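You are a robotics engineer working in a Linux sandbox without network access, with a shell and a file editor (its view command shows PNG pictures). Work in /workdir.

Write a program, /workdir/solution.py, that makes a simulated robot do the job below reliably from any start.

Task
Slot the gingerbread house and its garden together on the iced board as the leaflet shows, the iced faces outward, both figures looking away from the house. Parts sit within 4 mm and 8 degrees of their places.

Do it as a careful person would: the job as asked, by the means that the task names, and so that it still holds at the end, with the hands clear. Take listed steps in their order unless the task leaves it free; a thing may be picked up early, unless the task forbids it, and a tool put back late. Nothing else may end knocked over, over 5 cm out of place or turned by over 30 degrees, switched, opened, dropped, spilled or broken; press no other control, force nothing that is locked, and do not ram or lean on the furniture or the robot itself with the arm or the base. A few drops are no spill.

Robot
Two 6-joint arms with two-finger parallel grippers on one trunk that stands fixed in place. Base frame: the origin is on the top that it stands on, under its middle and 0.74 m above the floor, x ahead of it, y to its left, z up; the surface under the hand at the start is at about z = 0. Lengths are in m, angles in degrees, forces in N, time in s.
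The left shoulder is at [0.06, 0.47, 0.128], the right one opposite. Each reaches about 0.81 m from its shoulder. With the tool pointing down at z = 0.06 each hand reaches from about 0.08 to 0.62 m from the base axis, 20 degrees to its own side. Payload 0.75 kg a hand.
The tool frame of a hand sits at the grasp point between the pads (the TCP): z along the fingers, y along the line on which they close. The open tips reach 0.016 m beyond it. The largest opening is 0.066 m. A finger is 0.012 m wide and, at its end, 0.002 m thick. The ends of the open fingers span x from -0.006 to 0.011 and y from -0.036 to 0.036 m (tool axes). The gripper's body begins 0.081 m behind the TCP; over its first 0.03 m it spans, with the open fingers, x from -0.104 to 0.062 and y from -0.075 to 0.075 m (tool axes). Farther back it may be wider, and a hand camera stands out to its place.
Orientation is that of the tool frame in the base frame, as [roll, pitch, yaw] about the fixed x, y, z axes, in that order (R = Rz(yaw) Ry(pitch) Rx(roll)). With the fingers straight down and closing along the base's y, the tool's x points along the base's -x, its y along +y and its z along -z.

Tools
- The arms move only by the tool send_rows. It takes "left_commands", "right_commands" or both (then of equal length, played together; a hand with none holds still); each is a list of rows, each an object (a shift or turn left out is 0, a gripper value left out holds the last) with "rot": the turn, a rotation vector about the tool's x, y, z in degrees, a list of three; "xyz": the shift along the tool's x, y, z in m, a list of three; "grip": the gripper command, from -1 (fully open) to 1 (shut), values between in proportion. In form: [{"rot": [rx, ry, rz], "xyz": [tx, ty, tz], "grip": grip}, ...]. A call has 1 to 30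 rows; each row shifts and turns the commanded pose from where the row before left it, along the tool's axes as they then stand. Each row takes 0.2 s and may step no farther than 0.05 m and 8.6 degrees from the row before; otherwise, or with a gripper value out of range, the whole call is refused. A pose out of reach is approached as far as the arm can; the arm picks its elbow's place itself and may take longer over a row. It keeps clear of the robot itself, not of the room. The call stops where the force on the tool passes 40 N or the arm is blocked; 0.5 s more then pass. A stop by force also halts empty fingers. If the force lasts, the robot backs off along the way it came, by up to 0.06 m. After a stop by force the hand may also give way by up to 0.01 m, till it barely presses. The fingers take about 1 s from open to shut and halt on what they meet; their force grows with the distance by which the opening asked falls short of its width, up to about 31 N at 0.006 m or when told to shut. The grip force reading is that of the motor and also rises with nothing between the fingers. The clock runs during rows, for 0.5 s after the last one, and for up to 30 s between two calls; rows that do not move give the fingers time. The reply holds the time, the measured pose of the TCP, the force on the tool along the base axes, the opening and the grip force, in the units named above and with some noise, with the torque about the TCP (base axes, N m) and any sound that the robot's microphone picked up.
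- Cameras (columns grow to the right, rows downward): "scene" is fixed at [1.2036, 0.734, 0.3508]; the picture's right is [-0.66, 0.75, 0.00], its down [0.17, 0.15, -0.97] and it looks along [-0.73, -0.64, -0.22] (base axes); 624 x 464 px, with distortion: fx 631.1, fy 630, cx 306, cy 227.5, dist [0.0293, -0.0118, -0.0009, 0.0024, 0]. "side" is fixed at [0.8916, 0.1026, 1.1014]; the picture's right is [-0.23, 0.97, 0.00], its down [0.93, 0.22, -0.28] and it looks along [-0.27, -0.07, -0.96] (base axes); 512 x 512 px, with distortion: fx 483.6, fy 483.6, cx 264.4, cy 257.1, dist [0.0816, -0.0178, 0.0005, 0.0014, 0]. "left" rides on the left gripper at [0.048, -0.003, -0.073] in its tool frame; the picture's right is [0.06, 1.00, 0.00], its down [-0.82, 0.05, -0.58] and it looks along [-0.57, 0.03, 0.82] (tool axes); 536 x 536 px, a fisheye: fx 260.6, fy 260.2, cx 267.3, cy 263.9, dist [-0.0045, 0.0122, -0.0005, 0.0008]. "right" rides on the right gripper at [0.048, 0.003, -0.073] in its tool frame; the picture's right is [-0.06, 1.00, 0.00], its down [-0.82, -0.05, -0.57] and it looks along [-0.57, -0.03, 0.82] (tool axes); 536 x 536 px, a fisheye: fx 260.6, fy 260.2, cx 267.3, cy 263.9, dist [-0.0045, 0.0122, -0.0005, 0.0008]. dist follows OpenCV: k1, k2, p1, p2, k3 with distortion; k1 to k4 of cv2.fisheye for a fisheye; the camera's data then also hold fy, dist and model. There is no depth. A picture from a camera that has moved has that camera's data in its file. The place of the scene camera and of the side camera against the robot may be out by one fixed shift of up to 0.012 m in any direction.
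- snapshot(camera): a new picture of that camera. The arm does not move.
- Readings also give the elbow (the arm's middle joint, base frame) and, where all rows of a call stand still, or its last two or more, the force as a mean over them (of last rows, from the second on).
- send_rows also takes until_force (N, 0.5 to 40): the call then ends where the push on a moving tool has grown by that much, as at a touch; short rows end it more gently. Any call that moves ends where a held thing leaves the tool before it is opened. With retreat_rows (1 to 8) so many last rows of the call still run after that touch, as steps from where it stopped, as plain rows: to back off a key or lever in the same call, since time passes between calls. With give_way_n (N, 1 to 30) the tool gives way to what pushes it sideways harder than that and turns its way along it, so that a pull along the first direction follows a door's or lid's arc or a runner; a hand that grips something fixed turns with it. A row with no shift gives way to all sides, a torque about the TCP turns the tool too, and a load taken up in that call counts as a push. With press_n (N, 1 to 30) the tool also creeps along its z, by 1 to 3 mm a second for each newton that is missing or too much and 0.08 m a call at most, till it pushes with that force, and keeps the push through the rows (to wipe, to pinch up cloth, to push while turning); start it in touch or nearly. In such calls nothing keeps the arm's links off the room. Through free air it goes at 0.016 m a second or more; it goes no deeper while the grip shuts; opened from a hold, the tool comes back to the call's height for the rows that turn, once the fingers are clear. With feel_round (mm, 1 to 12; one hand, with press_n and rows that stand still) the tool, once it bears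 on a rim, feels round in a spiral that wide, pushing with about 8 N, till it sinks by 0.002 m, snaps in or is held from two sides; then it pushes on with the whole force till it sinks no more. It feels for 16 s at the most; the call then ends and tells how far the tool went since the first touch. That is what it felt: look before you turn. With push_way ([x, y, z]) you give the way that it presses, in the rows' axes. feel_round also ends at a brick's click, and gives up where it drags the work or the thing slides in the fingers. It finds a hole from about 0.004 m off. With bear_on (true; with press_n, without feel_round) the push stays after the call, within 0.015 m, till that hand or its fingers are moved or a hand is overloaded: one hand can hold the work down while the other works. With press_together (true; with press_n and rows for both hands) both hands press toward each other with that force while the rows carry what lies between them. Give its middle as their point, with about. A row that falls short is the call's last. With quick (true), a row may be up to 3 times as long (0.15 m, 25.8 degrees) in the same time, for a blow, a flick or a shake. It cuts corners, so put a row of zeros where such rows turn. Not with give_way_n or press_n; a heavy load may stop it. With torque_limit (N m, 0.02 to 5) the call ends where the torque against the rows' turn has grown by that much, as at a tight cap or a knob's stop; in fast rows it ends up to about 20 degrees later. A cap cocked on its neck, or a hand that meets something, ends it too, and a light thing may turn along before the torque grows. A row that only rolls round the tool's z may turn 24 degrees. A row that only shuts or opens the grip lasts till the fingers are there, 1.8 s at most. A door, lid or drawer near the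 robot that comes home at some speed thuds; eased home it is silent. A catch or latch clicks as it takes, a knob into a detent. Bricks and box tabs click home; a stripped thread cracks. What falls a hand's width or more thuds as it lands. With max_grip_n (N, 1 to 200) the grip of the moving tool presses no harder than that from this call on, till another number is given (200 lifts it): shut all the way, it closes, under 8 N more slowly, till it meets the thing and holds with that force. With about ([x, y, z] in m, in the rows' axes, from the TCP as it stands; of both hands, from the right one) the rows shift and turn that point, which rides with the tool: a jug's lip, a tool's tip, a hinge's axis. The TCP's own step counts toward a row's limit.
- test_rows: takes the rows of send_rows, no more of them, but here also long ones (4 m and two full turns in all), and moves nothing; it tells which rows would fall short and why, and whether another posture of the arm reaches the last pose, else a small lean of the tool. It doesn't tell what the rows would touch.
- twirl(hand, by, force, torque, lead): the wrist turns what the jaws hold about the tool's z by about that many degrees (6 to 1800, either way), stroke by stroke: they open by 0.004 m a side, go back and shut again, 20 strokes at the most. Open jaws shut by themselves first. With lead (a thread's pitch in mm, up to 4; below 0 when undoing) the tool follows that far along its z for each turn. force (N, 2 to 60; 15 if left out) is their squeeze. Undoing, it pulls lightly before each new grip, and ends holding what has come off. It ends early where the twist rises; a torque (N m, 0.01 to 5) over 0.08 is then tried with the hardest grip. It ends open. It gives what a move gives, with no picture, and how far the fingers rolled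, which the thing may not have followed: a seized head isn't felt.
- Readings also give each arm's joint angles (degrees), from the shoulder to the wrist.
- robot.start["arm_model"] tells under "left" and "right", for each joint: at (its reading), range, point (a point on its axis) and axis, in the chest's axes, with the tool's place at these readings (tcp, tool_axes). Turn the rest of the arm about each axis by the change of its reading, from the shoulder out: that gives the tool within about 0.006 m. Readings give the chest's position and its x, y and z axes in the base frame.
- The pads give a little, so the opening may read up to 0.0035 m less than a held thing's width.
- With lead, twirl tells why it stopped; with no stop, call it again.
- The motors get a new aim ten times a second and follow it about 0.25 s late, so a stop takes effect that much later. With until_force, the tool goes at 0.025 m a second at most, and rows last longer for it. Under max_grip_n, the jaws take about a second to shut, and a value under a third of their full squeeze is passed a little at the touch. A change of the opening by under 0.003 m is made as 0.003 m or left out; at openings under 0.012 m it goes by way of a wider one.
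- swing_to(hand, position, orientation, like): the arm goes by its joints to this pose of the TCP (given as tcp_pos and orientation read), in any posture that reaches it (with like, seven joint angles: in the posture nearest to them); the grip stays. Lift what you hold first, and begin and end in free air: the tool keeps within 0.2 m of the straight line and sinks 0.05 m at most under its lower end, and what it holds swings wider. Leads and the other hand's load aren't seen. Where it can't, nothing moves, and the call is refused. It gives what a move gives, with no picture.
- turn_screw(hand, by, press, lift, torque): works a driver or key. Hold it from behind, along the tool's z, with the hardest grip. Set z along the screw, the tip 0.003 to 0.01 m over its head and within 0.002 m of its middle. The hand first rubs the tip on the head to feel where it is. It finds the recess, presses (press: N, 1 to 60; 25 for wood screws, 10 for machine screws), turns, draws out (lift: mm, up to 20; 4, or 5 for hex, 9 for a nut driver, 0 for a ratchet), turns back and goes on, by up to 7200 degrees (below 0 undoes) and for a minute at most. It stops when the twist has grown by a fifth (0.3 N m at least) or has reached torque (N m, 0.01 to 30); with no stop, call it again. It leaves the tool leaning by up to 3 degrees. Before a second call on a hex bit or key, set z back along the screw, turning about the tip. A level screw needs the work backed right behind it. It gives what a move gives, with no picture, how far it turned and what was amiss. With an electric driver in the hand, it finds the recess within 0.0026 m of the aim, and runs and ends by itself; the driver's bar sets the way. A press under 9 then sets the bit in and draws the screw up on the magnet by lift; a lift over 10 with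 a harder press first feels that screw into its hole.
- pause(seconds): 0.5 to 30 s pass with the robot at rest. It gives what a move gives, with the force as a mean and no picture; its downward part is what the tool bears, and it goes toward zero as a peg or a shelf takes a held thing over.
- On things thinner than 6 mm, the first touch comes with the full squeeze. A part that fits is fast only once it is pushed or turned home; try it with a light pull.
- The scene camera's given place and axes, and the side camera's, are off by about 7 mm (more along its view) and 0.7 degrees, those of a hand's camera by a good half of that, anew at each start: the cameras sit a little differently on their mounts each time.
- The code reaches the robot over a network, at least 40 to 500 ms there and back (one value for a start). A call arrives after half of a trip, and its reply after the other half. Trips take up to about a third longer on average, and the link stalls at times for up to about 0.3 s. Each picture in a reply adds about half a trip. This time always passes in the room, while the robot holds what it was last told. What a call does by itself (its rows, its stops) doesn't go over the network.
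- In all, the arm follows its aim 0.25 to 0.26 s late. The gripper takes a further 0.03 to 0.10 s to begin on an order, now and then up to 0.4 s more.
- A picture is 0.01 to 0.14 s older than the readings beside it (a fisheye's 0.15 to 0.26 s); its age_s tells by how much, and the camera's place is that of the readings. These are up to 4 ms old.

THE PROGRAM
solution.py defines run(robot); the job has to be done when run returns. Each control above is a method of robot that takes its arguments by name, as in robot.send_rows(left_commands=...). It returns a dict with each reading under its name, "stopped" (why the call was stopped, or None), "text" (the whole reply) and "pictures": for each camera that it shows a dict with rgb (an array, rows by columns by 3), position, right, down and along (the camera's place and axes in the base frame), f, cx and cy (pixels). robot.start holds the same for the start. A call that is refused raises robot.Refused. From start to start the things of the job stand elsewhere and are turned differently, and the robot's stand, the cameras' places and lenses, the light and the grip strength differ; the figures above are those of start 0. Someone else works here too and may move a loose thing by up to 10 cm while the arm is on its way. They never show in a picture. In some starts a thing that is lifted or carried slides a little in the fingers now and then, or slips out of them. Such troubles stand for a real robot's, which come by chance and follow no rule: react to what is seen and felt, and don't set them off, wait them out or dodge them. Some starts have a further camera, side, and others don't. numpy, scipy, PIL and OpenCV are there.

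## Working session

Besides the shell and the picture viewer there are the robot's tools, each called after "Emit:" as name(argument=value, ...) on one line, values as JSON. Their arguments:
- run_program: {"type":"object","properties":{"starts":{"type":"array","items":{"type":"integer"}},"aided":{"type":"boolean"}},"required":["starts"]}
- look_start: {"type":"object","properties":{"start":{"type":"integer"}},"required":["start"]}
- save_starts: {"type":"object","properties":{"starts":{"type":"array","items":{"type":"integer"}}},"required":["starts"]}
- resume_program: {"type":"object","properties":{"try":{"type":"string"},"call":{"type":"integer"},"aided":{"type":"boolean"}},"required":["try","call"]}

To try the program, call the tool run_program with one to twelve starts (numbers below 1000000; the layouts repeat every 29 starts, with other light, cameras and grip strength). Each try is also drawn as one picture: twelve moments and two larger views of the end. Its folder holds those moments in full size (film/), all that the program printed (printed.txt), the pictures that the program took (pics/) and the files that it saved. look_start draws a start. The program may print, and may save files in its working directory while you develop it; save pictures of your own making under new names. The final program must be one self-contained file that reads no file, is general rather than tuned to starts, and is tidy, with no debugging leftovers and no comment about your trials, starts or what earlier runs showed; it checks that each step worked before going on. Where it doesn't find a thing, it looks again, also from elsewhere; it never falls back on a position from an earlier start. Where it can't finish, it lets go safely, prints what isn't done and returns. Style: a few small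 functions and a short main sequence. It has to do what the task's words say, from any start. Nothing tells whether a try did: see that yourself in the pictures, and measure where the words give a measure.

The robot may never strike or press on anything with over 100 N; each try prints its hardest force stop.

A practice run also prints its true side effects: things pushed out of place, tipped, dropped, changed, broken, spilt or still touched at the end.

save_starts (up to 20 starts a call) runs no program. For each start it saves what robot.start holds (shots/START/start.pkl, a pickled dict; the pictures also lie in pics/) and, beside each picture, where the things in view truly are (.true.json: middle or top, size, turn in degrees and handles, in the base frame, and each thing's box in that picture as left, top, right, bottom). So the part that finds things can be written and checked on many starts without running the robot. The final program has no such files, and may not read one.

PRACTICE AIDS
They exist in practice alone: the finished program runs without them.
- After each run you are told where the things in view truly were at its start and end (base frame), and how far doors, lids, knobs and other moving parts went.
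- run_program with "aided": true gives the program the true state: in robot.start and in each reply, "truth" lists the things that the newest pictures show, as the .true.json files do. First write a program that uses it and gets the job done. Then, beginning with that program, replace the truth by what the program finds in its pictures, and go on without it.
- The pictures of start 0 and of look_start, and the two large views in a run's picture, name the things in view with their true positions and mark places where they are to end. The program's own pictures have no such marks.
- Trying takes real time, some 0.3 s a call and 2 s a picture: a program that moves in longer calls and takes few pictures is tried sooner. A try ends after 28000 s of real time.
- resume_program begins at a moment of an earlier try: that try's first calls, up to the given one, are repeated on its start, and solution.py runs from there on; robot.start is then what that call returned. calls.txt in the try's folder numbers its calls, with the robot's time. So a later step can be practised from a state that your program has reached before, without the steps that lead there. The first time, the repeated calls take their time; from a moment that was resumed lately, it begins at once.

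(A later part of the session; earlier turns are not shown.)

```bash
cd /workdir && cat dbg.py lg.sh ed.py rs.py && ls runs | tail -15
```

```text
"""debug hooks around core (development only)"""
import sys,pickle,time,traceback,os
sys.path.insert(0,'/workdir')
from core import *
import core,dev,vt
np.set_printoptions(precision=1,suppress=True,linewidth=200)
G={'n':0,'calls':0,'t0':time.time()}
def L(*a):
    with open('log.txt','a') as f: print(*a,file=f)
def tw(T): t=to_twist(T);return '[%.1f %.1f %.1f | %.1f %.1f %.1f]'%(*(t[:3]/MM),*(t[3:]/DEG))
def fs(t): s=flat_state(t.pose());return '(%.0f,%.0f,%.0f)'%(s[0]/MM,s[1]/MM,s[2]/SWING/DEG%360)
def bs(b): return fs(b.board)
def mark(x): G.setdefault('sum',[]).append(x)
def wrap_method(cls,name,before=None,after=None):
    f=getattr(cls,name)
    def g(self,*a,**k):
        if before: before(self,*a,**k)
        r=f(self,*a,**k)
        if after: after(self,r,*a,**k)
        return r
    setattr(cls,name,g)
def state(b):
    ix=lambda p: None if p is None else p.name if isinstance(p,ArmModel) else b.things.index(p)
    return {'things':[(t.kind,ix(t.parent),None if t.local is NOWHERE else t.local.copy()) for t in b.things],'arms':[(a.errors.copy(),a.q,a.opening,a.white_balance,a.command) for a in b.arms],'cov':np.float32(b.belief.covariance),'more':[(t.place,t.apart) for t in b.things],'home':b.rack_home}
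def restore(b,s):
    for t,(k,p,l) in zip(b.things,s['things']):
        t.parent=None if p is None else getattr(b,p) if isinstance(p,str) else b.things[p];t.local=NOWHERE if l is None else l
        t.place=None
        if 'more' not in s and t.parent is b.board:
            t.place=min((pl@at(yaw=y) for kk,pl in STEPS if kk==k for y in JOINTS[k].turns),key=lambda pl:np.dot(gap(pl,l),(1,.01)))
    for t,(pl,ap) in zip(b.things,s.get('more',())): t.place,t.apart=pl,ap
    b.rack_home=s.get('home')
    for a,(e,q,o,w,c) in zip(b.arms,s['arms']): a.errors[:]=e;a.q,a.opening,a.white_balance,a.command,a.cached=q,o,w,c,None
    b.belief.covariance=np.float64(s['cov'])
def after_snap(a,r):
    G['n']+=1;b=G['b']
    pickle.dump((state(b),a.name,G['raw']),open('look%03d.pkl'%G['n'],'wb'))
_P=Picture.__init__
def P(self,arm,data): G['raw']=data;_P(self,arm,data)
Picture.__init__=P
wrap_method(Arm,'snapshot',after=after_snap)
def after_look(b,r,arm):
    pic,seen=r;o=''
    for h in b.things:
        if b.head(h) is h and h.local is not NOWHERE:
            f=[x for x in b.things if b.head(x) is h];n=sum(x.edges_seen for x in f)
            if n>=12: o+=' %s%s:%d/%d'%('' if h in seen else '!',(h.kind[0]+'rack' if 'rack' in h.kind else h.kind[:6]),100*sum(x.support*x.edges_seen for x in f)/n,n)
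    L('   look %d %s%s'%(G['n'],arm.name[0],o),*['MISS %s %d'%(t.kind,t.misses) for t in b.things if t.misses])
wrap_method(Bench,'look',after=after_look)
def after_init(b,r,robot):
    G['b']=b
    for name in ('send_rows','swing_to','pause','snapshot'):
        def mk(f):
            def g(**k): G['calls']+=1;r=f(**k);G['time']=r.get('time_s',G.get('time'));return r
            return g
        try: setattr(robot,name,mk(getattr(robot,name)))
        except AttributeError: pass
wrap_method(Builder,'__init__',after=after_init)
def after_send(a,r,*x,**k):
    if G.get('trace'): G['trace'](a)
wrap_method(Arm,'send',after=after_send)
def before_fit(b,plan):
    L('   inhand',tw(plan.part.local@plan.grasp),'q',plan.arm.q/DEG,'leeway',b.leeway(plan));G['eng']=-1
    def tr(a):
        h,s=plan.offset(plan.tip);L('      h %.1f aside %s rot'%(h/MM,s),to_twist(inverse(plan.place())@plan.part.pose())[3:]/DEG)
    G['trace']=tr
def end_trace(*a,**k): G['trace']=None
wrap_method(Handler,'fit',before=before_fit)
wrap_method(Handler,'engage',after=lambda b,r,plan,level,aside:L('    engage %.0f'%(level/MM),aside,r))
def after_letgo(b,r,plan): L('DONE',plan.part.kind,'misses',G['eng'],'seen at',tw(inverse(plan.place())@plan.part.pose()),'misfit %.2f'%misfit(plan.part,plan.place()));mark('%s%s%s'%(plan.part.kind[:2],G['eng'] or '','' if plan.base is b.board else 'P'))
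wrap_method(Handler,'let_go',before=end_trace,after=after_letgo)
def before_co(b,plan):
    G['trace']=None;L('MOVE',plan.part.kind,plan.arm.name,'cost %.1f width %.0f lean %.0f tip %d'%(plan.cost,plan.width/MM,np.arccos(-plan.grasp[2,2])/DEG,plan.tip),'grasp at',plan.grasp[:3,3]/MM,'board',bs(b),'call',G['calls'],'t %.0f'%(time.time()-G['t0']),'' if plan.base is b.board else 'STOPOVER')
wrap_method(Handler,'carry_out',before=before_co)
def after_grip(b,r,arm,thing,grasp,width): L('   grip',thing.kind,'w %.1f'%(arm.opening/MM),'err',tw(inverse(thing.pose()@grasp)@arm.pose()),'q',arm.q/DEG)
wrap_method(Handler,'grip',after=after_grip)
def before_stroke(b,thing,path):
    G['trace']=None;L('STROKE',thing.kind,fs(thing),'to',path[-1]/(MM,MM,SWING*DEG),'n',len(path),'call',G['calls']);G['trace']=lambda a:L('      at',fs(thing))
def after_stroke(b,r,thing,path): G['trace']=None;L('   stroke end',fs(thing));mark('S' if thing is b.board else 'RACK')
wrap_method(Handler,'stroke',before=before_stroke,after=after_stroke)
def before_rec(b,trouble):
    G['trace']=None;mark('!');L('TROUBLE',trouble,'call',G['calls'],' <'.join('%s'%f.name for f in traceback.extract_tb(trouble.__traceback__)[::-1] if f.name!='g'))
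wrap_method(Builder,'recover',before=before_rec)
def after_survey(b,r): L('SURVEY',[(t.kind,np.round(t.pose()[:3,3]*1e3).tolist(),round(heading(t.pose())/DEG)) for t in b.things if t.parent is None])
wrap_method(Bench,'survey',after=after_survey)
def before_release(b,arm,opening,share=1): L('   release w %.1f'%(arm.opening/MM))
wrap_method(Handler,'release',before=before_release)
def after_review(b,r,plan,bend=0):
    G['eng']+=bend>0;h,s=plan.offset(plan.tip);L('    review h %.1f top %.1f'%(h/MM,plan.highest()/MM),s,'rot',to_twist(inverse(plan.place())@plan.part.pose())[3:]/DEG,'inhand',tw(plan.part.local@plan.grasp))
wrap_method(Handler,'review',after=after_review)
def after_study(b,r,t): L('STUDY',np.round(t.pose()[:3,3]*1e3,1),'axis',np.round(t.pose()[:3,2],2).tolist())
wrap_method(Bench,'study',after=after_study)
wrap_method(Bench,'find',after=lambda b,r,t:L('FIND',t.kind,r,np.round(t.pose()[:3,3]*1e3,1),'y',np.round(t.pose()[:3,1],2).tolist(),'z',np.round(t.pose()[:3,2],2).tolist(),'on',getattr(t.parent,'kind',t.parent and 'arm')))
def after_measure(b,r,parts):
    for p in parts:
        m=misfit(p,b.board.pose()@p.place)
        if m>.5 or p.wobbly or p not in r: L('AUDIT',p.kind,'%.2f'%m,tw(inverse(p.place)@p.local),'' if p in r else 'UNSEEN')
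    mark('A%.2f'%max(misfit(p,b.board.pose()@p.place) for p in parts))
wrap_method(Builder,'measure',after=after_measure)
def before_hear(a,reply):
    if reply['stopped'] or 'out of reach' in reply['text'] or 'sound' in reply['text'] or 'hear' in reply['text']:
        L('EVENT call',G['calls'],[l for l in reply['text'].split('\n') if not l.startswith(('left_','right_','chest','time_s','left joints','right joints','stops so'))])
wrap_method(Arm,'hear',before=before_hear)
def finish():
    print(' '.join(G.get('sum',[])),'| calls',G['calls'],'looks',G['n'],'real %.0f'%(time.time()-G['t0']),'cpu %.0f'%time.process_time())
    pickle.dump(state(G['b']),open('end.pkl','wb'))
def resumed(robot,run,n):
    """builder in the state before look n of a run (resume at the pause before that snapshot)"""
    b=Builder(robot);s,name,raw=pickle.load(open(f'/workdir/runs/{run}/look{n:03d}.pkl','rb'));restore(b,s)
    for a in b.arms: a.take_readings(robot.start)
    b.look(getattr(b,name));return b
#!/bin/sh
# lg.sh RUN_START PATTERN BEFORE AFTER: log lines around the first match (no traces)
grep -v '^      ' /workdir/runs/$1*/log.txt | grep -m${5:-1} -B$3 -A$4 -e "$2" | cut -c1-${W:-170}
def sub(f,a,b):
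    f='/workdir/'+(f if '.' in f else 'src/'+[x for x in __import__('os').listdir('/workdir/src') if x.startswith(f)][0])
    s=open(f).read(); assert s.count(a)==1,(f,a,s.count(a)); open(f,'w').write(s.replace(a,b))
def span(f,a,z,b):
    """replace from a up to (not including) z"""
    f='/workdir/src/'+[x for x in __import__('os').listdir('/workdir/src') if x.startswith(f)][0]
    s=open(f).read(); assert s.count(a)==1,(f,a,s.count(a)); i=s.index(a);j=s.index(z,i+1) if z else len(s); open(f,'w').write(s[:i]+b+s[j:])
"""python rs.py RUN N..: call number at which to resume for look N"""
import sys
c=[int(l.split()[0]) for l in open(f'/workdir/runs/{sys.argv[1]}/calls.txt') if 'snapshot' in l]
print([c[int(n)-1]-1 for n in sys.argv[2:]])
034_start49
034_start50
034_start52
035_start53
035_start54
035_start55
035_start56
035_start57
035_start59
035_start60
035_start63
035_start66
035_start67
035_start68
035_start79
```

```bash
cd /workdir && grep -n -A75 'MOVE lollipop' runs/035_start53/log.txt | head -190 | cut -c1-170
```

```text
559:MOVE lollipop left cost 1.2 width 20 lean 40 tip 11 grasp at [-6.1 -0.  11.9] board (494,27,136) call 934 t 1461 
560-   look 168 l !leafle:25/83 lrack:100/78 lollip:99/114 MISS leaflet 1
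561-   look 169 l !leafle:4/21 lrack:100/38 lollip:98/97 MISS leaflet 1
562-   grip lollipop w 17.7 err [-0.6 -0.7 1.0 | 0.1 -0.1 0.2] q [-32.9  22.9 113.5  26.6  78.2  30.1]
563-   look 170 r board:79/153 leafle:98/62 lrack:95/61 !rrack:100/14 lollip:87/78
564-   look 171 l board:67/128 leafle:100/41 lollip:89/91
565-   inhand [2.4 0.1 -2.2 | 0.0 -0.9 -0.3] q [-33.9  13.6 108.  -50.2  33.4  89. ] leeway [0. 0.]
566-      h 19.3 aside [-0.7  1.1] rot [10.7 -0.2 -0.2]
567-      h 15.3 aside [0.  1.2] rot [10.8 -0.1 -0. ]
568-      h 5.6 aside [-1.3  0.1] rot [10.9  0.7 -0.5]
569-    engage 12 [0. 0.] True
570-      h 2.2 aside [-2.2 -0.9] rot [-0.2  0.3  0. ]
571-      h 0.0 aside [-0.7 -0.3] rot [ 0.  -0.1  0. ]
572-      h 0.0 aside [-0.8 -0.3] rot [-0.  -0.1  0.1]
573-   look 172 r board:87/144 leafle:98/61 lrack:100/51 !rrack:100/14 lollip:88/62
574-   look 173 l board:93/82 leafle:100/43 chimne:66/45 lollip:82/75
575-    review h 0.3 top 0.2 [0.6 0.1] rot [-1.3 -2.5  0.1] inhand [2.6 0.8 -3.1 | 0.9 -3.4 -1.5]
576-   release w 17.7
577-   look 174 r board:83/145 leafle:98/61 lrack:98/55 !rrack:92/14 !lollip:100/13 lollip:98/89
578-   look 175 l board:88/120 leafle:100/43 chimne:76/116 lollip:100/83
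579-DONE lollipop misses 0 seen at [-3.4 -0.8 0.0 | 1.4 -3.7 0.1] misfit 0.41
580-   look 176 l board:76/92 leafle:100/27 lrack:93/222 chimne:86/136 lollip:97/76
581-   look 177 l board:79/153 leafle:100/29 lrack:91/391 rrack:95/23 chimne:84/119 lollip:98/84
582-   look 178 l board:84/151 lrack:89/246 lollip:100/57
583-STUDY [623.7 289.5   8.1] axis [0.95, -0.1, -0.29]
584-STROKE left rack (551,403,96) to [577.4 428.8  96.4] n 4 call 992
585-      at (551,403,96)
586-      at (551,403,96)
587-   look 179 l board:74/159 leafle:54/31 lrack:92/210 chimne:67/151 lollip:92/98
588-      at (551,403,96)
589-      at (551,403,96)
590-      at (551,403,96)
591-      at (551,403,96)
592-   grip left rack w 36.2 err [0.6 -0.4 -0.5 | 0.1 0.1 -0.1] q [-12.2  14.5 110.7  -2.4  55.4  70.1]
593-      at (551,403,96)
594-   look 180 l board:72/117 lrack:94/79 lollip:93/102
595-      at (576,423,95)
596-   look 181 l board:71/117 lrack:88/81 !chimne:100/12 lollip:90/103
597-   release w 36.2
598-      at (578,426,95)
599-      at (578,426,95)
600-      at (578,426,95)
601-   look 182 l board:69/142 !leafle:50/16 lrack:95/112 chimne:82/75 lollip:96/102
602-      at (580,426,95)
603-   stroke end (580,426,95)
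604-   look 183 l board:83/92 leafle:100/23 lrack:89/190 !rrack:69/13 chimne:85/116 !lollip:10/122 MISS lollipop 1
605-   look 184 l board:80/51 leafle:100/86 lrack:87/505 lollip:87/102
606-   look 185 l board:76/130 lrack:99/188 chimne:71/57 lollip:94/95 lollip:96/87
607-STUDY [616.2 289.4   7.8] axis [0.99, -0.11, 0.13]
608:MOVE lollipop left cost 1.8 width 20 lean 90 tip 0 grasp at [-13.    2.2  -2. ] board (493,27,136) call 1026 t 2010 STOPOVER
609-   look 186 l board:94/17 leafle:100/16 lrack:98/155 lollip:98/121
610-   look 187 l lrack:98/178 lollip:99/100
611-   grip lollipop w 17.7 err [-0.6 0.9 3.1 | -0.2 -0.2 0.0] q [ -17.8   47.    57.    -0.7   68.9 -147.2]
612-   look 188 r board:100/38 leafle:100/49 lrack:97/134 lollip:96/90
613-   look 189 l leafle:67/59 lrack:90/55 lollip:91/36
614-   inhand [0.1 0.2 -4.3 | 0.3 1.8 0.3] q [-17.4  10.3 115.3  -5.2  63.3  29.7] leeway [0. 0.]
615-      h 13.6 aside [-2.6  3.5] rot [ 0.1 -0.2 -0.5]
616-      h 5.3 aside [-1.8  4.1] rot [ 0.1 -0.2 -0.5]
617-      h -1.1 aside [-1.2  4.1] rot [ 0.2 -0.2 -0.4]
618-      h -1.1 aside [-1.3  4.1] rot [ 0.2 -0.2 -0.4]
619-   look 190 r board:100/36 leafle:100/51 lrack:97/149 lollip:97/83
620-   look 191 l leafle:73/49 lrack:100/27 lollip:86/37
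621-    review h -0.4 top -0.4 [-0.9  4.2] rot [ 1.  -0.7 -0.6] inhand [0.3 0.1 -4.5 | 0.5 2.3 1.1]
622-   release w 17.7
623-   look 192 r board:100/36 leafle:100/52 lrack:95/155 lollip:98/125
624-   look 193 l board:94/19 leafle:68/61 !lrack:64/17 lollip:96/81
625-DONE lollipop misses 0 seen at [1.7 -4.5 0.6 | 2.7 0.5 -0.1] misfit 0.66
626-   look 194 l board:88/42 leafle:81/97 lrack:100/15 lollip:89/120
627-   look 195 l board:97/46 leafle:57/178 lrack:100/50 lollip:94/119
628-   look 196 l board:88/34 leafle:76/138 lrack:97/93 lollip:96/108
629-STUDY [369.1 363.3   7.1] axis [-0.99, 0.03, 0.14]
630-STROKE board (493,27,136) to [465. 100. 195.] n 17 call 1077
631-      at (493,27,136)
632-      at (493,27,136)
633-      at (493,27,136)
634-   look 197 l board:82/68 lollip:100/81
635-      at (493,27,136)
636-      at (493,27,136)
637-      at (493,27,136)
638-      at (493,27,136)
639-      at (493,27,136)
640-      at (493,27,136)
641-      at (493,27,136)
642-      at (493,27,136)
643-      at (493,27,136)
644-      at (493,27,136)
645-   grip board w 15.7 err [-0.4 -0.2 -0.9 | 0.1 -0.1 -0.2] q [-32.8  27.7  92.8  -9.4  38.   14.4]
646-      at (493,27,136)
647-   look 198 l board:88/25 lollip:86/69
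648-      at (484,39,139)
649-   look 199 l board:72/29 lrack:72/133 lollip:86/65
650-      at (473,29,158)
651-   look 200 l board:80/26 lrack:96/30 lollip:86/65
652-      at (486,34,175)
653-   look 201 l board:86/23 lrack:96/26 lollip:95/23 lollip:85/63
654-      at (487,36,177)
655-   look 202 l board:85/27 lrack:88/72 lollip:85/82
656-   release w 15.4
657-      at (487,37,177)
658-      at (487,37,177)
659-      at (487,37,177)
660-   look 203 l board:81/44 lrack:77/59 lollip:93/80
661-      at (487,37,177)
662-   stroke end (487,37,177)
663-STROKE board (487,37,177) to [465. 100. 195.] n 10 call 1115
664-      at (487,37,177)
665-   look 204 l board:80/68 lrack:77/72 lollip:100/29 lollip:97/86
666-      at (487,37,177)
667-      at (487,37,177)
668-      at (487,37,177)
669-      at (487,37,177)
670-      at (487,37,177)
671-   grip board w 15.4 err [-0.3 -0.7 0.5 | 0.2 0.1 -0.2] q [-50.6  21.4 103.4  22.1  42.8 -65.5]
672-      at (487,37,177)
673-   look 205 l board:83/30 lrack:91/58 lollip:87/70
674-      at (478,50,176)
675-   look 206 l board:82/28 leafle:70/40 lollip:85/95 lollip:78/74
676-      at (463,60,190)
677-   look 207 l board:58/29 leafle:65/41 lollip:60/53 lollip:85/75
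678-      at (470,70,194)
679-   look 208 l board:68/32 leafle:72/40 lollip:94/88 lollip:70/82
680-   release w 15.4
681-      at (470,70,194)
682-      at (470,70,194)
683-      at (470,70,194)
--
687:MOVE lollipop left cost 1.3 width 20 lean 62 tip -11 grasp at [12.8 -1.3  3.7] board (470,71,195) call 1142 t 2231 
688-   look 210 l leafle:50/34 lrack:100/20 lollip:97/122
689-   look 211 l !leafle:60/20 lrack:85/432 lollip:100/84
690-   grip lollipop w 17.1 err [-0.2 -0.2 1.0 | 0.0 0.4 -0.3] q [-29.1   1.7 135.7  31.4  33.1 -74.5]
691-   look 212 r board:71/144 leafle:77/22 chimne:97/96 lollip:91/87
692-   look 213 l board:77/145 leafle:100/28 rrack:100/56 chimne:93/124 lollip:100/38 lollip:98/60
693-   inhand [0.5 -0.1 -2.5 | 0.2 -1.1 -0.0] q [-17.5  42.5  71.4 -69.6  64.7 -87. ] leeway [0. 0.]
694-      h 19.0 aside [2.5 0.1] rot [-11.   -0.7  -0. ]
695-      h 11.6 aside [1.9 0. ] rot [-11.   -0.6  -0.3]
696-      h 14.6 aside [ 0.9 -0.6] rot [-11.1  -0.5  -0.3]
697-      h 15.0 aside [ 1.  -1.3] rot [-11.3  -0.6  -0.2]
698-      h 14.9 aside [ 1.1 -0.8] rot [-11.2  -0.5  -0.3]
699-      h 11.0 aside [-0.9 -0.8] rot [-11.1   0.   -0.2]
700-      h 10.9 aside [-1.6 -0.1] rot [-10.9   0.1  -0. ]
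701-      h 7.4 aside [-4.3  5.2] rot [-11.1  -0.9  -1.3]
702-    engage 12 [0. 0.] True
703-      h 8.8 aside [-6.2  5.1] rot [-0.2  0.4 -0.3]
704-      h 8.2 aside [-7.5  4.8] rot [-0.2  0.6 -0.1]
705-      h 8.8 aside [-7.8  4.6] rot [-0.2  0.6 -0.1]
706-   look 214 r board:80/152 leafle:95/21 chimne:95/97 lollip:93/72
707-   look 215 l board:84/132 leafle:94/19 rrack:100/57 chimne:82/122 lollip:100/36 lollip:93/61
708-    review h 10.9 top 10.9 [-8.7  3.8] rot [0.2 0.8 1. ] inhand [1.9 0.1 -3.0 | 0.7 -0.7 -0.8]
709-      h 22.7 aside [-9.1  3.4] rot [-11.2  -0.1  -0.3]
710-   look 216 r board:82/153 leafle:95/21 chimne:96/95 lollip:82/86
711-   look 217 l board:85/138 leafle:100/30 rrack:100/53 chimne:92/111 lollip:100/38 lollip:94/55
712-    review h 23.3 top 23.7 [-7.2  2.6] rot [-13.1  -2.2   0.3] inhand [2.2 0.5 -3.0 | 2.4 -2.6 0.1]
713-      h 13.1 aside [ 0.3 -1.5] rot [-11.5  -0.8  -0.2]
714-      h 14.8 aside [ 1.2 -1.4] rot [-11.3  -0.6  -0.2]
715-      h 15.6 aside [ 0.7 -1.4] rot [-11.2  -0.4  -0.2]
716-      h 9.3 aside [ 0.  -0.5] rot [-10.8  -0.1  -0.3]
717-      h 9.4 aside [-0.1 -0.4] rot [-10.8  -0.   -0.2]
718-      h 3.9 aside [-3.2  7. ] rot [-11.1  -1.4  -1.9]
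719-    engage 12 [0. 0.] True
720-      h 6.1 aside [-4.8  7.8] rot [-0.3  0.2 -0.2]
721-      h 5.3 aside [-7.7  7.4] rot [-0.5  0.7 -0.1]
722-      h 5.3 aside [-8.1  7.5] rot [-0.6  0.9 -0.1]
723-   look 218 r board:81/148 leafle:95/21 chimne:93/95 lollip:98/66
724-   look 219 l board:86/137 leafle:100/18 rrack:95/47 chimne:74/124 lollip:100/39 lollip:93/64
725-    review h 7.1 top 7.1 [-7.7  6.6] rot [-0.7  1.2  1. ] inhand [3.6 0.7 -3.9 | 3.3 -2.0 -0.1]
726-      h 6.9 aside [-6.4  7.5] rot [-0.1  0.   0. ]
727-      h 6.0 aside [-8.5  7.3] rot [-0.3  0.5 -0.2]
728-      h 6.1 aside [-8.7  7.1] rot [-0.4  0.5 -0.2]
729-   look 220 r board:80/151 leafle:90/21 !lrack:100/12 chimne:96/95 lollip:95/64
730-   look 221 l board:85/138 leafle:100/17 rrack:97/48 chimne:75/125 lollip:100/42 lollip:95/62
731-    review h 6.6 top 6.6 [-6.8  7.4] rot [ 0.2 -1.1 -0.4] inhand [4.1 0.8 -4.1 | 3.3 -3.5 -0.9]
732-   release w 17.4
733-   look 222 r board:82/153 leafle:95/20 lrack:100/18 chimne:96/97 !lollip:46/89
734-   look 223 l board:81/160 leafle:97/45 rrack:98/54 chimne:91/105 !lollip:49/75 lollip:94/75
735-TROUBLE the lollipop is not seen where it should be call 1213 let_go <carry_out <advance <fill <attempt
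736-   look 224 l board:80/178 lrack:100/28 chimne:97/44 !lollip:35/96
737-   look 225 l board:79/155 leafle:97/34 rrack:100/20 chimne:80/134 !lollip:51/85 lollip:100/17
738-FIND lollipop True [548.8  94.9  26.7] y [0.58, 0.82, -0.0] z [0.78, -0.55, 0.29] on board
739-STROKE board (471,74,194) to [ 470.   90. -120.] n 13 call 1224
740-      at (471,74,194)
741-      at (471,74,194)
742-      at (471,74,194)
743-   look 226 l board:83/68 leafle:83/66 lollip:94/91
744-      at (471,74,194)
745-      at (471,74,194)
746-      at (471,74,194)
747-      at (471,74,194)
748-      at (471,74,194)
749-      at (471,74,194)
750-      at (471,74,194)
```

```bash
cd /workdir && for d in runs/03[45]_start*; do echo == $d; awk '/^MOVE lollipop/{p=1} /^MOVE (snow|man|fence|chim)/{p=0} p' $d/log.txt | grep -E '^MOVE|engage|DONE|TROUBLE|review' | grep -v 'review h 2[0-9]' | sed -e 's/grasp at.*board/board/' -e 's/rot.*inhand/inhand/' | cut -c1-120; done > w/lolli.txt; wc -l w/lolli.txt; grep -c engage w/lolli.txt; grep -c '^MOVE' w/lolli.txt; head -150 w/lolli.txt
```

```text
308 w/lolli.txt
69
59
== runs/034_start41
MOVE lollipop left cost 1.5 width 20 lean 64 tip -11 board (487,18,123) call 930 t 1153 
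    engage 12 [0. 0.] True
    review h -1.2 top -1.2 [-1.  -2.8] inhand [1.2 -0.1 -2.1 | 0.4 -0.6 -0.4]
DONE lollipop misses 0 seen at [-1.7 -0.4 0.1 | -0.9 -1.3 0.2] misfit 0.31
MOVE lollipop left cost 1.9 width 20 lean 100 tip 0 board (487,19,123) call 990 t 1321 STOPOVER
    review h -0.8 top -0.8 [-2.3  4.4] inhand [-0.3 0.1 0.2 | -0.6 -3.5 1.8]
DONE lollipop misses 0 seen at [-0.0 3.3 2.0 | 0.6 0.0 0.1] misfit 0.89
MOVE lollipop left cost 1.3 width 20 lean 70 tip 11 board (469,70,166) call 1076 t 1449 
    engage 12 [0. 0.] True
    review h 1.7 top 1.9 [-1.3  0.1] inhand [0.2 1.5 -0.2 | 6.8 -1.6 -12.5]
DONE lollipop misses 0 seen at [0.2 -0.9 0.1 | 1.0 1.3 0.2] misfit 0.18
MOVE lollipop left cost 0.0 width 20 lean 10 tip -11 board (473,66,223) call 1472 t 1996 
    engage 12 [0. 0.] True
    review h 10.8 top 10.8 [-3.1  2.3] inhand [1.2 0.7 -4.2 | 2.2 -7.3 -0.2]
    engage 12 [0. 0.] True
    review h 10.5 top 10.7 [2.5 2.3] inhand [2.8 1.1 -7.0 | 8.9 -18.3 0.6]
    engage 12 [0. 1.] True
    review h 11.3 top 11.2 [-1.2  3.6] inhand [2.7 1.3 -8.5 | 9.7 -15.5 -0.2]
    engage 12 [ 0. -1.] True
    review h 11.6 top 11.7 [-6.4 -0.1] inhand [2.8 1.2 -10.1 | 11.0 -11.6 0.1]
    engage 12 [1.5 0. ] True
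    review h 2.2 top 2.2 [ 1.  -0.1] inhand [2.8 1.3 -10.6 | 12.3 -12.0 0.5]
DONE lollipop misses 4 seen at [1.9 2.9 0.1 | -1.8 -1.3 0.2] misfit 0.73
TROUBLE the left arm's way is barred call 1648 route <go <retire <finish <attempt
== runs/034_start43
MOVE lollipop left cost 1.4 width 20 lean 64 tip -11 board (453,47,133) call 1414 t 1657 
    engage 12 [0. 0.] True
    review h -1.9 top -1.8 [-0.1 -0.8] inhand [-3.6 0.5 -2.4 | 3.3 2.4 6.2]
DONE lollipop misses 0 seen at [1.4 2.2 0.2 | -3.2 2.3 0.1] misfit 0.44
MOVE lollipop left cost 2.5 width 20 lean 110 tip 0 board (453,46,133) call 1475 t 1796 STOPOVER
    review h -1.9 top -1.9 [-4.7  3.7] inhand [-0.1 0.6 0.3 | -0.2 -2.4 -3.6]
DONE lollipop misses 0 seen at [-0.3 3.1 4.1 | 0.6 -0.4 0.0] misfit 1.17
MOVE lollipop left cost 1.5 width 20 lean 64 tip 11 board (439,85,160) call 1561 t 1918 
    engage 12 [0. 0.] True
    review h -1.4 top -1.4 [ 1.  -1.7] inhand [-0.9 0.4 -1.7 | -0.3 -1.3 0.3]
DONE lollipop misses 0 seen at [-0.2 -1.2 -0.3 | 0.2 -0.2 0.1] misfit 0.26
== runs/034_start45
MOVE lollipop left cost 1.4 width 20 lean 66 tip -11 board (482,-39,134) call 821 t 948 
    engage 12 [0. 0.] True
    review h -0.5 top -0.6 [-1.6  0.6] inhand [1.4 -0.5 -1.5 | -4.3 -2.1 4.1]
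DONE lollipop misses 0 seen at [-2.7 -0.2 0.4 | 0.0 -2.2 0.2] misfit 0.45
MOVE lollipop left cost 1.9 width 20 lean 62 tip 11 board (453,-43,164) call 913 t 1074 
    engage 12 [0. 0.] True
    review h -1.3 top -1.3 [-0.6 -0.3] inhand [0.4 0.4 0.5 | 2.6 -1.8 -0.3]
DONE lollipop misses 0 seen at [2.3 0.0 0.0 | -0.2 2.6 0.1] misfit 0.30
== runs/034_start46
MOVE lollipop left cost 1.1 width 20 lean 60 tip -11 board (459,45,123) call 1151 t 1325 
    engage 12 [0. 0.] True
    review h 0.4 top 0.3 [ 0.  -0.1] inhand [1.0 0.3 -1.4 | 0.2 -4.7 -0.8]
DONE lollipop misses 0 seen at [2.0 -0.8 0.2 | 1.2 1.2 -0.1] misfit 0.36
MOVE lollipop left cost 1.7 width 20 lean 58 tip -11 board (449,113,166) call 1250 t 1469 
    engage 12 [0. 0.] True
    review h -2.5 top -2.5 [-1.  -0.4] inhand [-0.1 0.1 0.8 | 0.4 -1.2 -0.2]
DONE lollipop misses 0 seen at [-1.1 0.2 -0.8 | -0.3 -0.2 -0.0] misfit 0.29
TROUBLE no way to bring the snowman to its place call 1355 advance <fill <attempt
TROUBLE the rack is not seen where it should be call 1379 grip <stroke <make_room <advance <fill <attempt
== runs/034_start48
MOVE lollipop left cost 1.5 width 20 lean 59 tip 11 board (446,-24,163) call 840 t 903 
    engage 12 [0. 0.] True
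    review h 0.0 top 0.0 [-0.9 -5.4] inhand [0.1 -0.2 -0.7 | 0.5 1.6 0.0]
DONE lollipop misses 0 seen at [-3.7 0.1 -0.0 | 0.5 -4.3 -0.0] misfit 0.49
MOVE lollipop left cost 2.2 width 20 lean 58 tip 11 board (446,-22,163) call 899 t 968 
    engage 12 [0. 0.] True
    review h -2.1 top -2.1 [-0.2  0.3] inhand [-0.1 0.5 -0.5 | 1.0 -2.0 1.2]
DONE lollipop misses 0 seen at [2.4 3.2 -0.4 | -2.9 3.0 0.1] misfit 0.58
== runs/034_start49
MOVE lollipop left cost 1.4 width 20 lean 53 tip 11 board (478,-22,150) call 732 t 825 
    engage 12 [0. 0.] True
    review h -0.4 top -0.4 [-0.1  0.1] inhand [1.6 0.2 -1.4 | 0.3 -1.9 -0.6]
DONE lollipop misses 0 seen at [-0.0 -1.0 0.2 | 0.2 -0.0 0.1] misfit 0.22
MOVE lollipop left cost 3.7 width 20 lean 70 tip 11 board (462,-12,165) call 818 t 935 
    engage 12 [0. 0.] True
    review h 10.3 top 10.4 [ 0.5 -5.1] inhand [2.0 -0.1 0.1 | 1.6 1.7 -2.1]
    review h 19.8 top 20.1 [ 0.6 -5.2] inhand [2.2 0.0 0.4 | 1.5 1.2 -2.0]
    engage 12 [0. 0.] True
    review h -1.5 top -1.5 [ 0.6 -1.4] inhand [2.7 -0.2 -0.1 | 1.3 0.2 -1.0]
DONE lollipop misses 1 seen at [-0.5 4.1 -0.3 | -5.3 -0.6 -0.3] misfit 0.60
== runs/034_start50
== runs/034_start52
MOVE lollipop left cost 0.0 width 20 lean 0 tip -11 board (465,19,134) call 1270 t 1397 
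    engage 12 [0. 0.] True
    review h -1.9 top -1.9 [-2.9 -0.2] inhand [-0.4 -0.1 -0.6 | 2.7 3.1 -0.5]
DONE lollipop misses 0 seen at [-1.5 -1.9 -0.2 | 2.0 0.3 0.2] misfit 0.45
MOVE lollipop left cost 1.3 width 20 lean 59 tip 11 board (464,92,134) call 1349 t 1487 
    engage 12 [0. 0.] True
    review h -1.0 top -1.0 [-0.4 -0.1] inhand [-0.8 -0.2 -0.2 | 1.4 -2.2 -0.2]
DONE lollipop misses 0 seen at [1.3 0.7 0.1 | -0.4 2.0 0.1] misfit 0.23
== runs/035_start53
MOVE lollipop left cost 1.2 width 20 lean 40 tip 11 board (494,27,136) call 934 t 1461 
    engage 12 [0. 0.] True
    review h 0.3 top 0.2 [0.6 0.1] inhand [2.6 0.8 -3.1 | 0.9 -3.4 -1.5]
DONE lollipop misses 0 seen at [-3.4 -0.8 0.0 | 1.4 -3.7 0.1] misfit 0.41
MOVE lollipop left cost 1.8 width 20 lean 90 tip 0 board (493,27,136) call 1026 t 2010 STOPOVER
    review h -0.4 top -0.4 [-0.9  4.2] inhand [0.3 0.1 -4.5 | 0.5 2.3 1.1]
DONE lollipop misses 0 seen at [1.7 -4.5 0.6 | 2.7 0.5 -0.1] misfit 0.66
MOVE lollipop left cost 1.3 width 20 lean 62 tip -11 board (470,71,195) call 1142 t 2231 
    engage 12 [0. 0.] True
    review h 10.9 top 10.9 [-8.7  3.8] inhand [1.9 0.1 -3.0 | 0.7 -0.7 -0.8]
    engage 12 [0. 0.] True
    review h 7.1 top 7.1 [-7.7  6.6] inhand [3.6 0.7 -3.9 | 3.3 -2.0 -0.1]
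    review h 6.6 top 6.6 [-6.8  7.4] inhand [4.1 0.8 -4.1 | 3.3 -3.5 -0.9]
TROUBLE the lollipop is not seen where it should be call 1213 let_go <carry_out <advance <fill <attempt
TROUBLE no grip on the board call 1276 plan_stroke <stroke <advance <fill <attempt
TROUBLE no grip on the board call 1277 plan_stroke <stroke <advance <fill <attempt
TROUBLE no grip on the board call 1278 plan_stroke <stroke <advance <fill <attempt
TROUBLE no grip on the board call 1279 plan_stroke <stroke <advance <fill <attempt
TROUBLE no grip on the board call 1280 plan_stroke <stroke <advance <fill <attempt
== runs/035_start54
MOVE lollipop left cost 1.8 width 20 lean 57 tip -11 board (488,31,132) call 926 t 1442 
    engage 12 [0. 0.] True
    review h -1.6 top -1.6 [-0.7  0.2] inhand [0.8 0.2 -1.0 | 1.4 1.8 -0.8]
DONE lollipop misses 0 seen at [-0.5 -0.0 -0.3 | -0.6 -0.2 0.0] misfit 0.10
MOVE lollipop left cost 3.2 width 20 lean 59 tip -11 board (479,109,165) call 1019 t 2405 
    engage 12 [0. 0.] True
    review h 0.4 top 0.5 [-1.8 -0.2] inhand [0.6 -0.3 -1.0 | -0.1 -7.6 6.4]
DONE lollipop misses 0 seen at [1.1 3.2 -1.1 | -3.1 1.7 -0.1] misfit 0.48
== runs/035_start55
MOVE lollipop left cost 3.0 width 20 lean 70 tip -11 board (462,-15,135) call 824 t 1567 
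    engage 12 [0. 0.] True
    review h -1.3 top -1.3 [-2.6  0.2] inhand [-0.7 0.4 -0.4 | 0.5 3.2 1.1]
DONE lollipop misses 0 seen at [-2.2 3.1 0.3 | -3.7 -2.9 0.3] misfit 0.46
MOVE lollipop left cost 2.2 width 20 lean 99 tip 0 board (462,-15,135) call 883 t 2321 STOPOVER
    review h 2.8 top 2.8 [-4.   2.9] inhand [0.9 0.4 0.7 | -1.5 -0.8 0.7]
DONE lollipop misses 0 seen at [0.7 -3.4 3.5 | 0.1 -0.2 -0.0] misfit 0.58
MOVE lollipop left cost 1.0 width 20 lean 45 tip 11 board (450,74,165) call 972 t 2438 
    engage 12 [0. 0.] True
    review h 10.9 top 11.0 [-7.3 -1.4] inhand [4.5 1.0 -4.4 | 3.0 -3.1 4.2]
    engage 12 [0. 0.] True
    review h 9.7 top 9.7 [-1.7  3.2] inhand [4.7 0.6 -4.9 | 0.9 -3.0 2.9]
    engage 12 [0. 1.] True
    review h 10.1 top 10.1 [-2.1  5.5] inhand [4.1 0.7 -4.6 | 0.0 0.2 0.1]
    engage 12 [ 0. -1.] True
    review h 8.4 top 8.4 [-1.8  2.5] inhand [4.0 0.4 -4.9 | -2.7 1.2 -2.8]
    engage 12 [1.5 0. ] True
    review h 9.1 top 9.2 [1.2 2.8] inhand [3.3 0.8 -4.8 | -1.2 5.5 -5.1]
    engage 12 [-1.5  0. ] True
    review h 9.4 top 9.4 [-2.3  4.4] inhand [2.8 0.7 -4.9 | -2.7 8.7 -7.5]
    engage 12 [0. 2.] True
    review h 9.8 top 9.8 [-0.5  7.3] inhand [2.2 0.8 -4.7 | -3.2 12.5 -9.3]
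    engage 12 [ 0. -2.] True
    review h 10.0 top 10.0 [0.3 4.3] inhand [1.5 0.8 -4.7 | -3.5 16.8 -9.9]
    engage 12 [2.5 1. ] True
    review h 9.8 top 9.9 [3.4 6.8] inhand [0.9 0.9 -4.6 | -3.3 20.4 -10.5]
    engage 12 [-2.5 -1. ] True
    review h 11.2 top 11.2 [-4.8  5.9] inhand [0.7 0.6 -4.5 | -3.7 21.4 -9.6]
TROUBLE the lollipop does not go into its place call 1157 fit <carry_out <advance <fill <attempt
MOVE lollipop left cost 0.0 width 17 lean 42 tip 11 board (451,76,164) call 1160 t 2678 
    engage 12 [0. 0.] True
    review h 9.7 top 9.8 [1.2 2.9] inhand [-0.3 0.4 0.6 | 1.2 5.1 -1.9]
```

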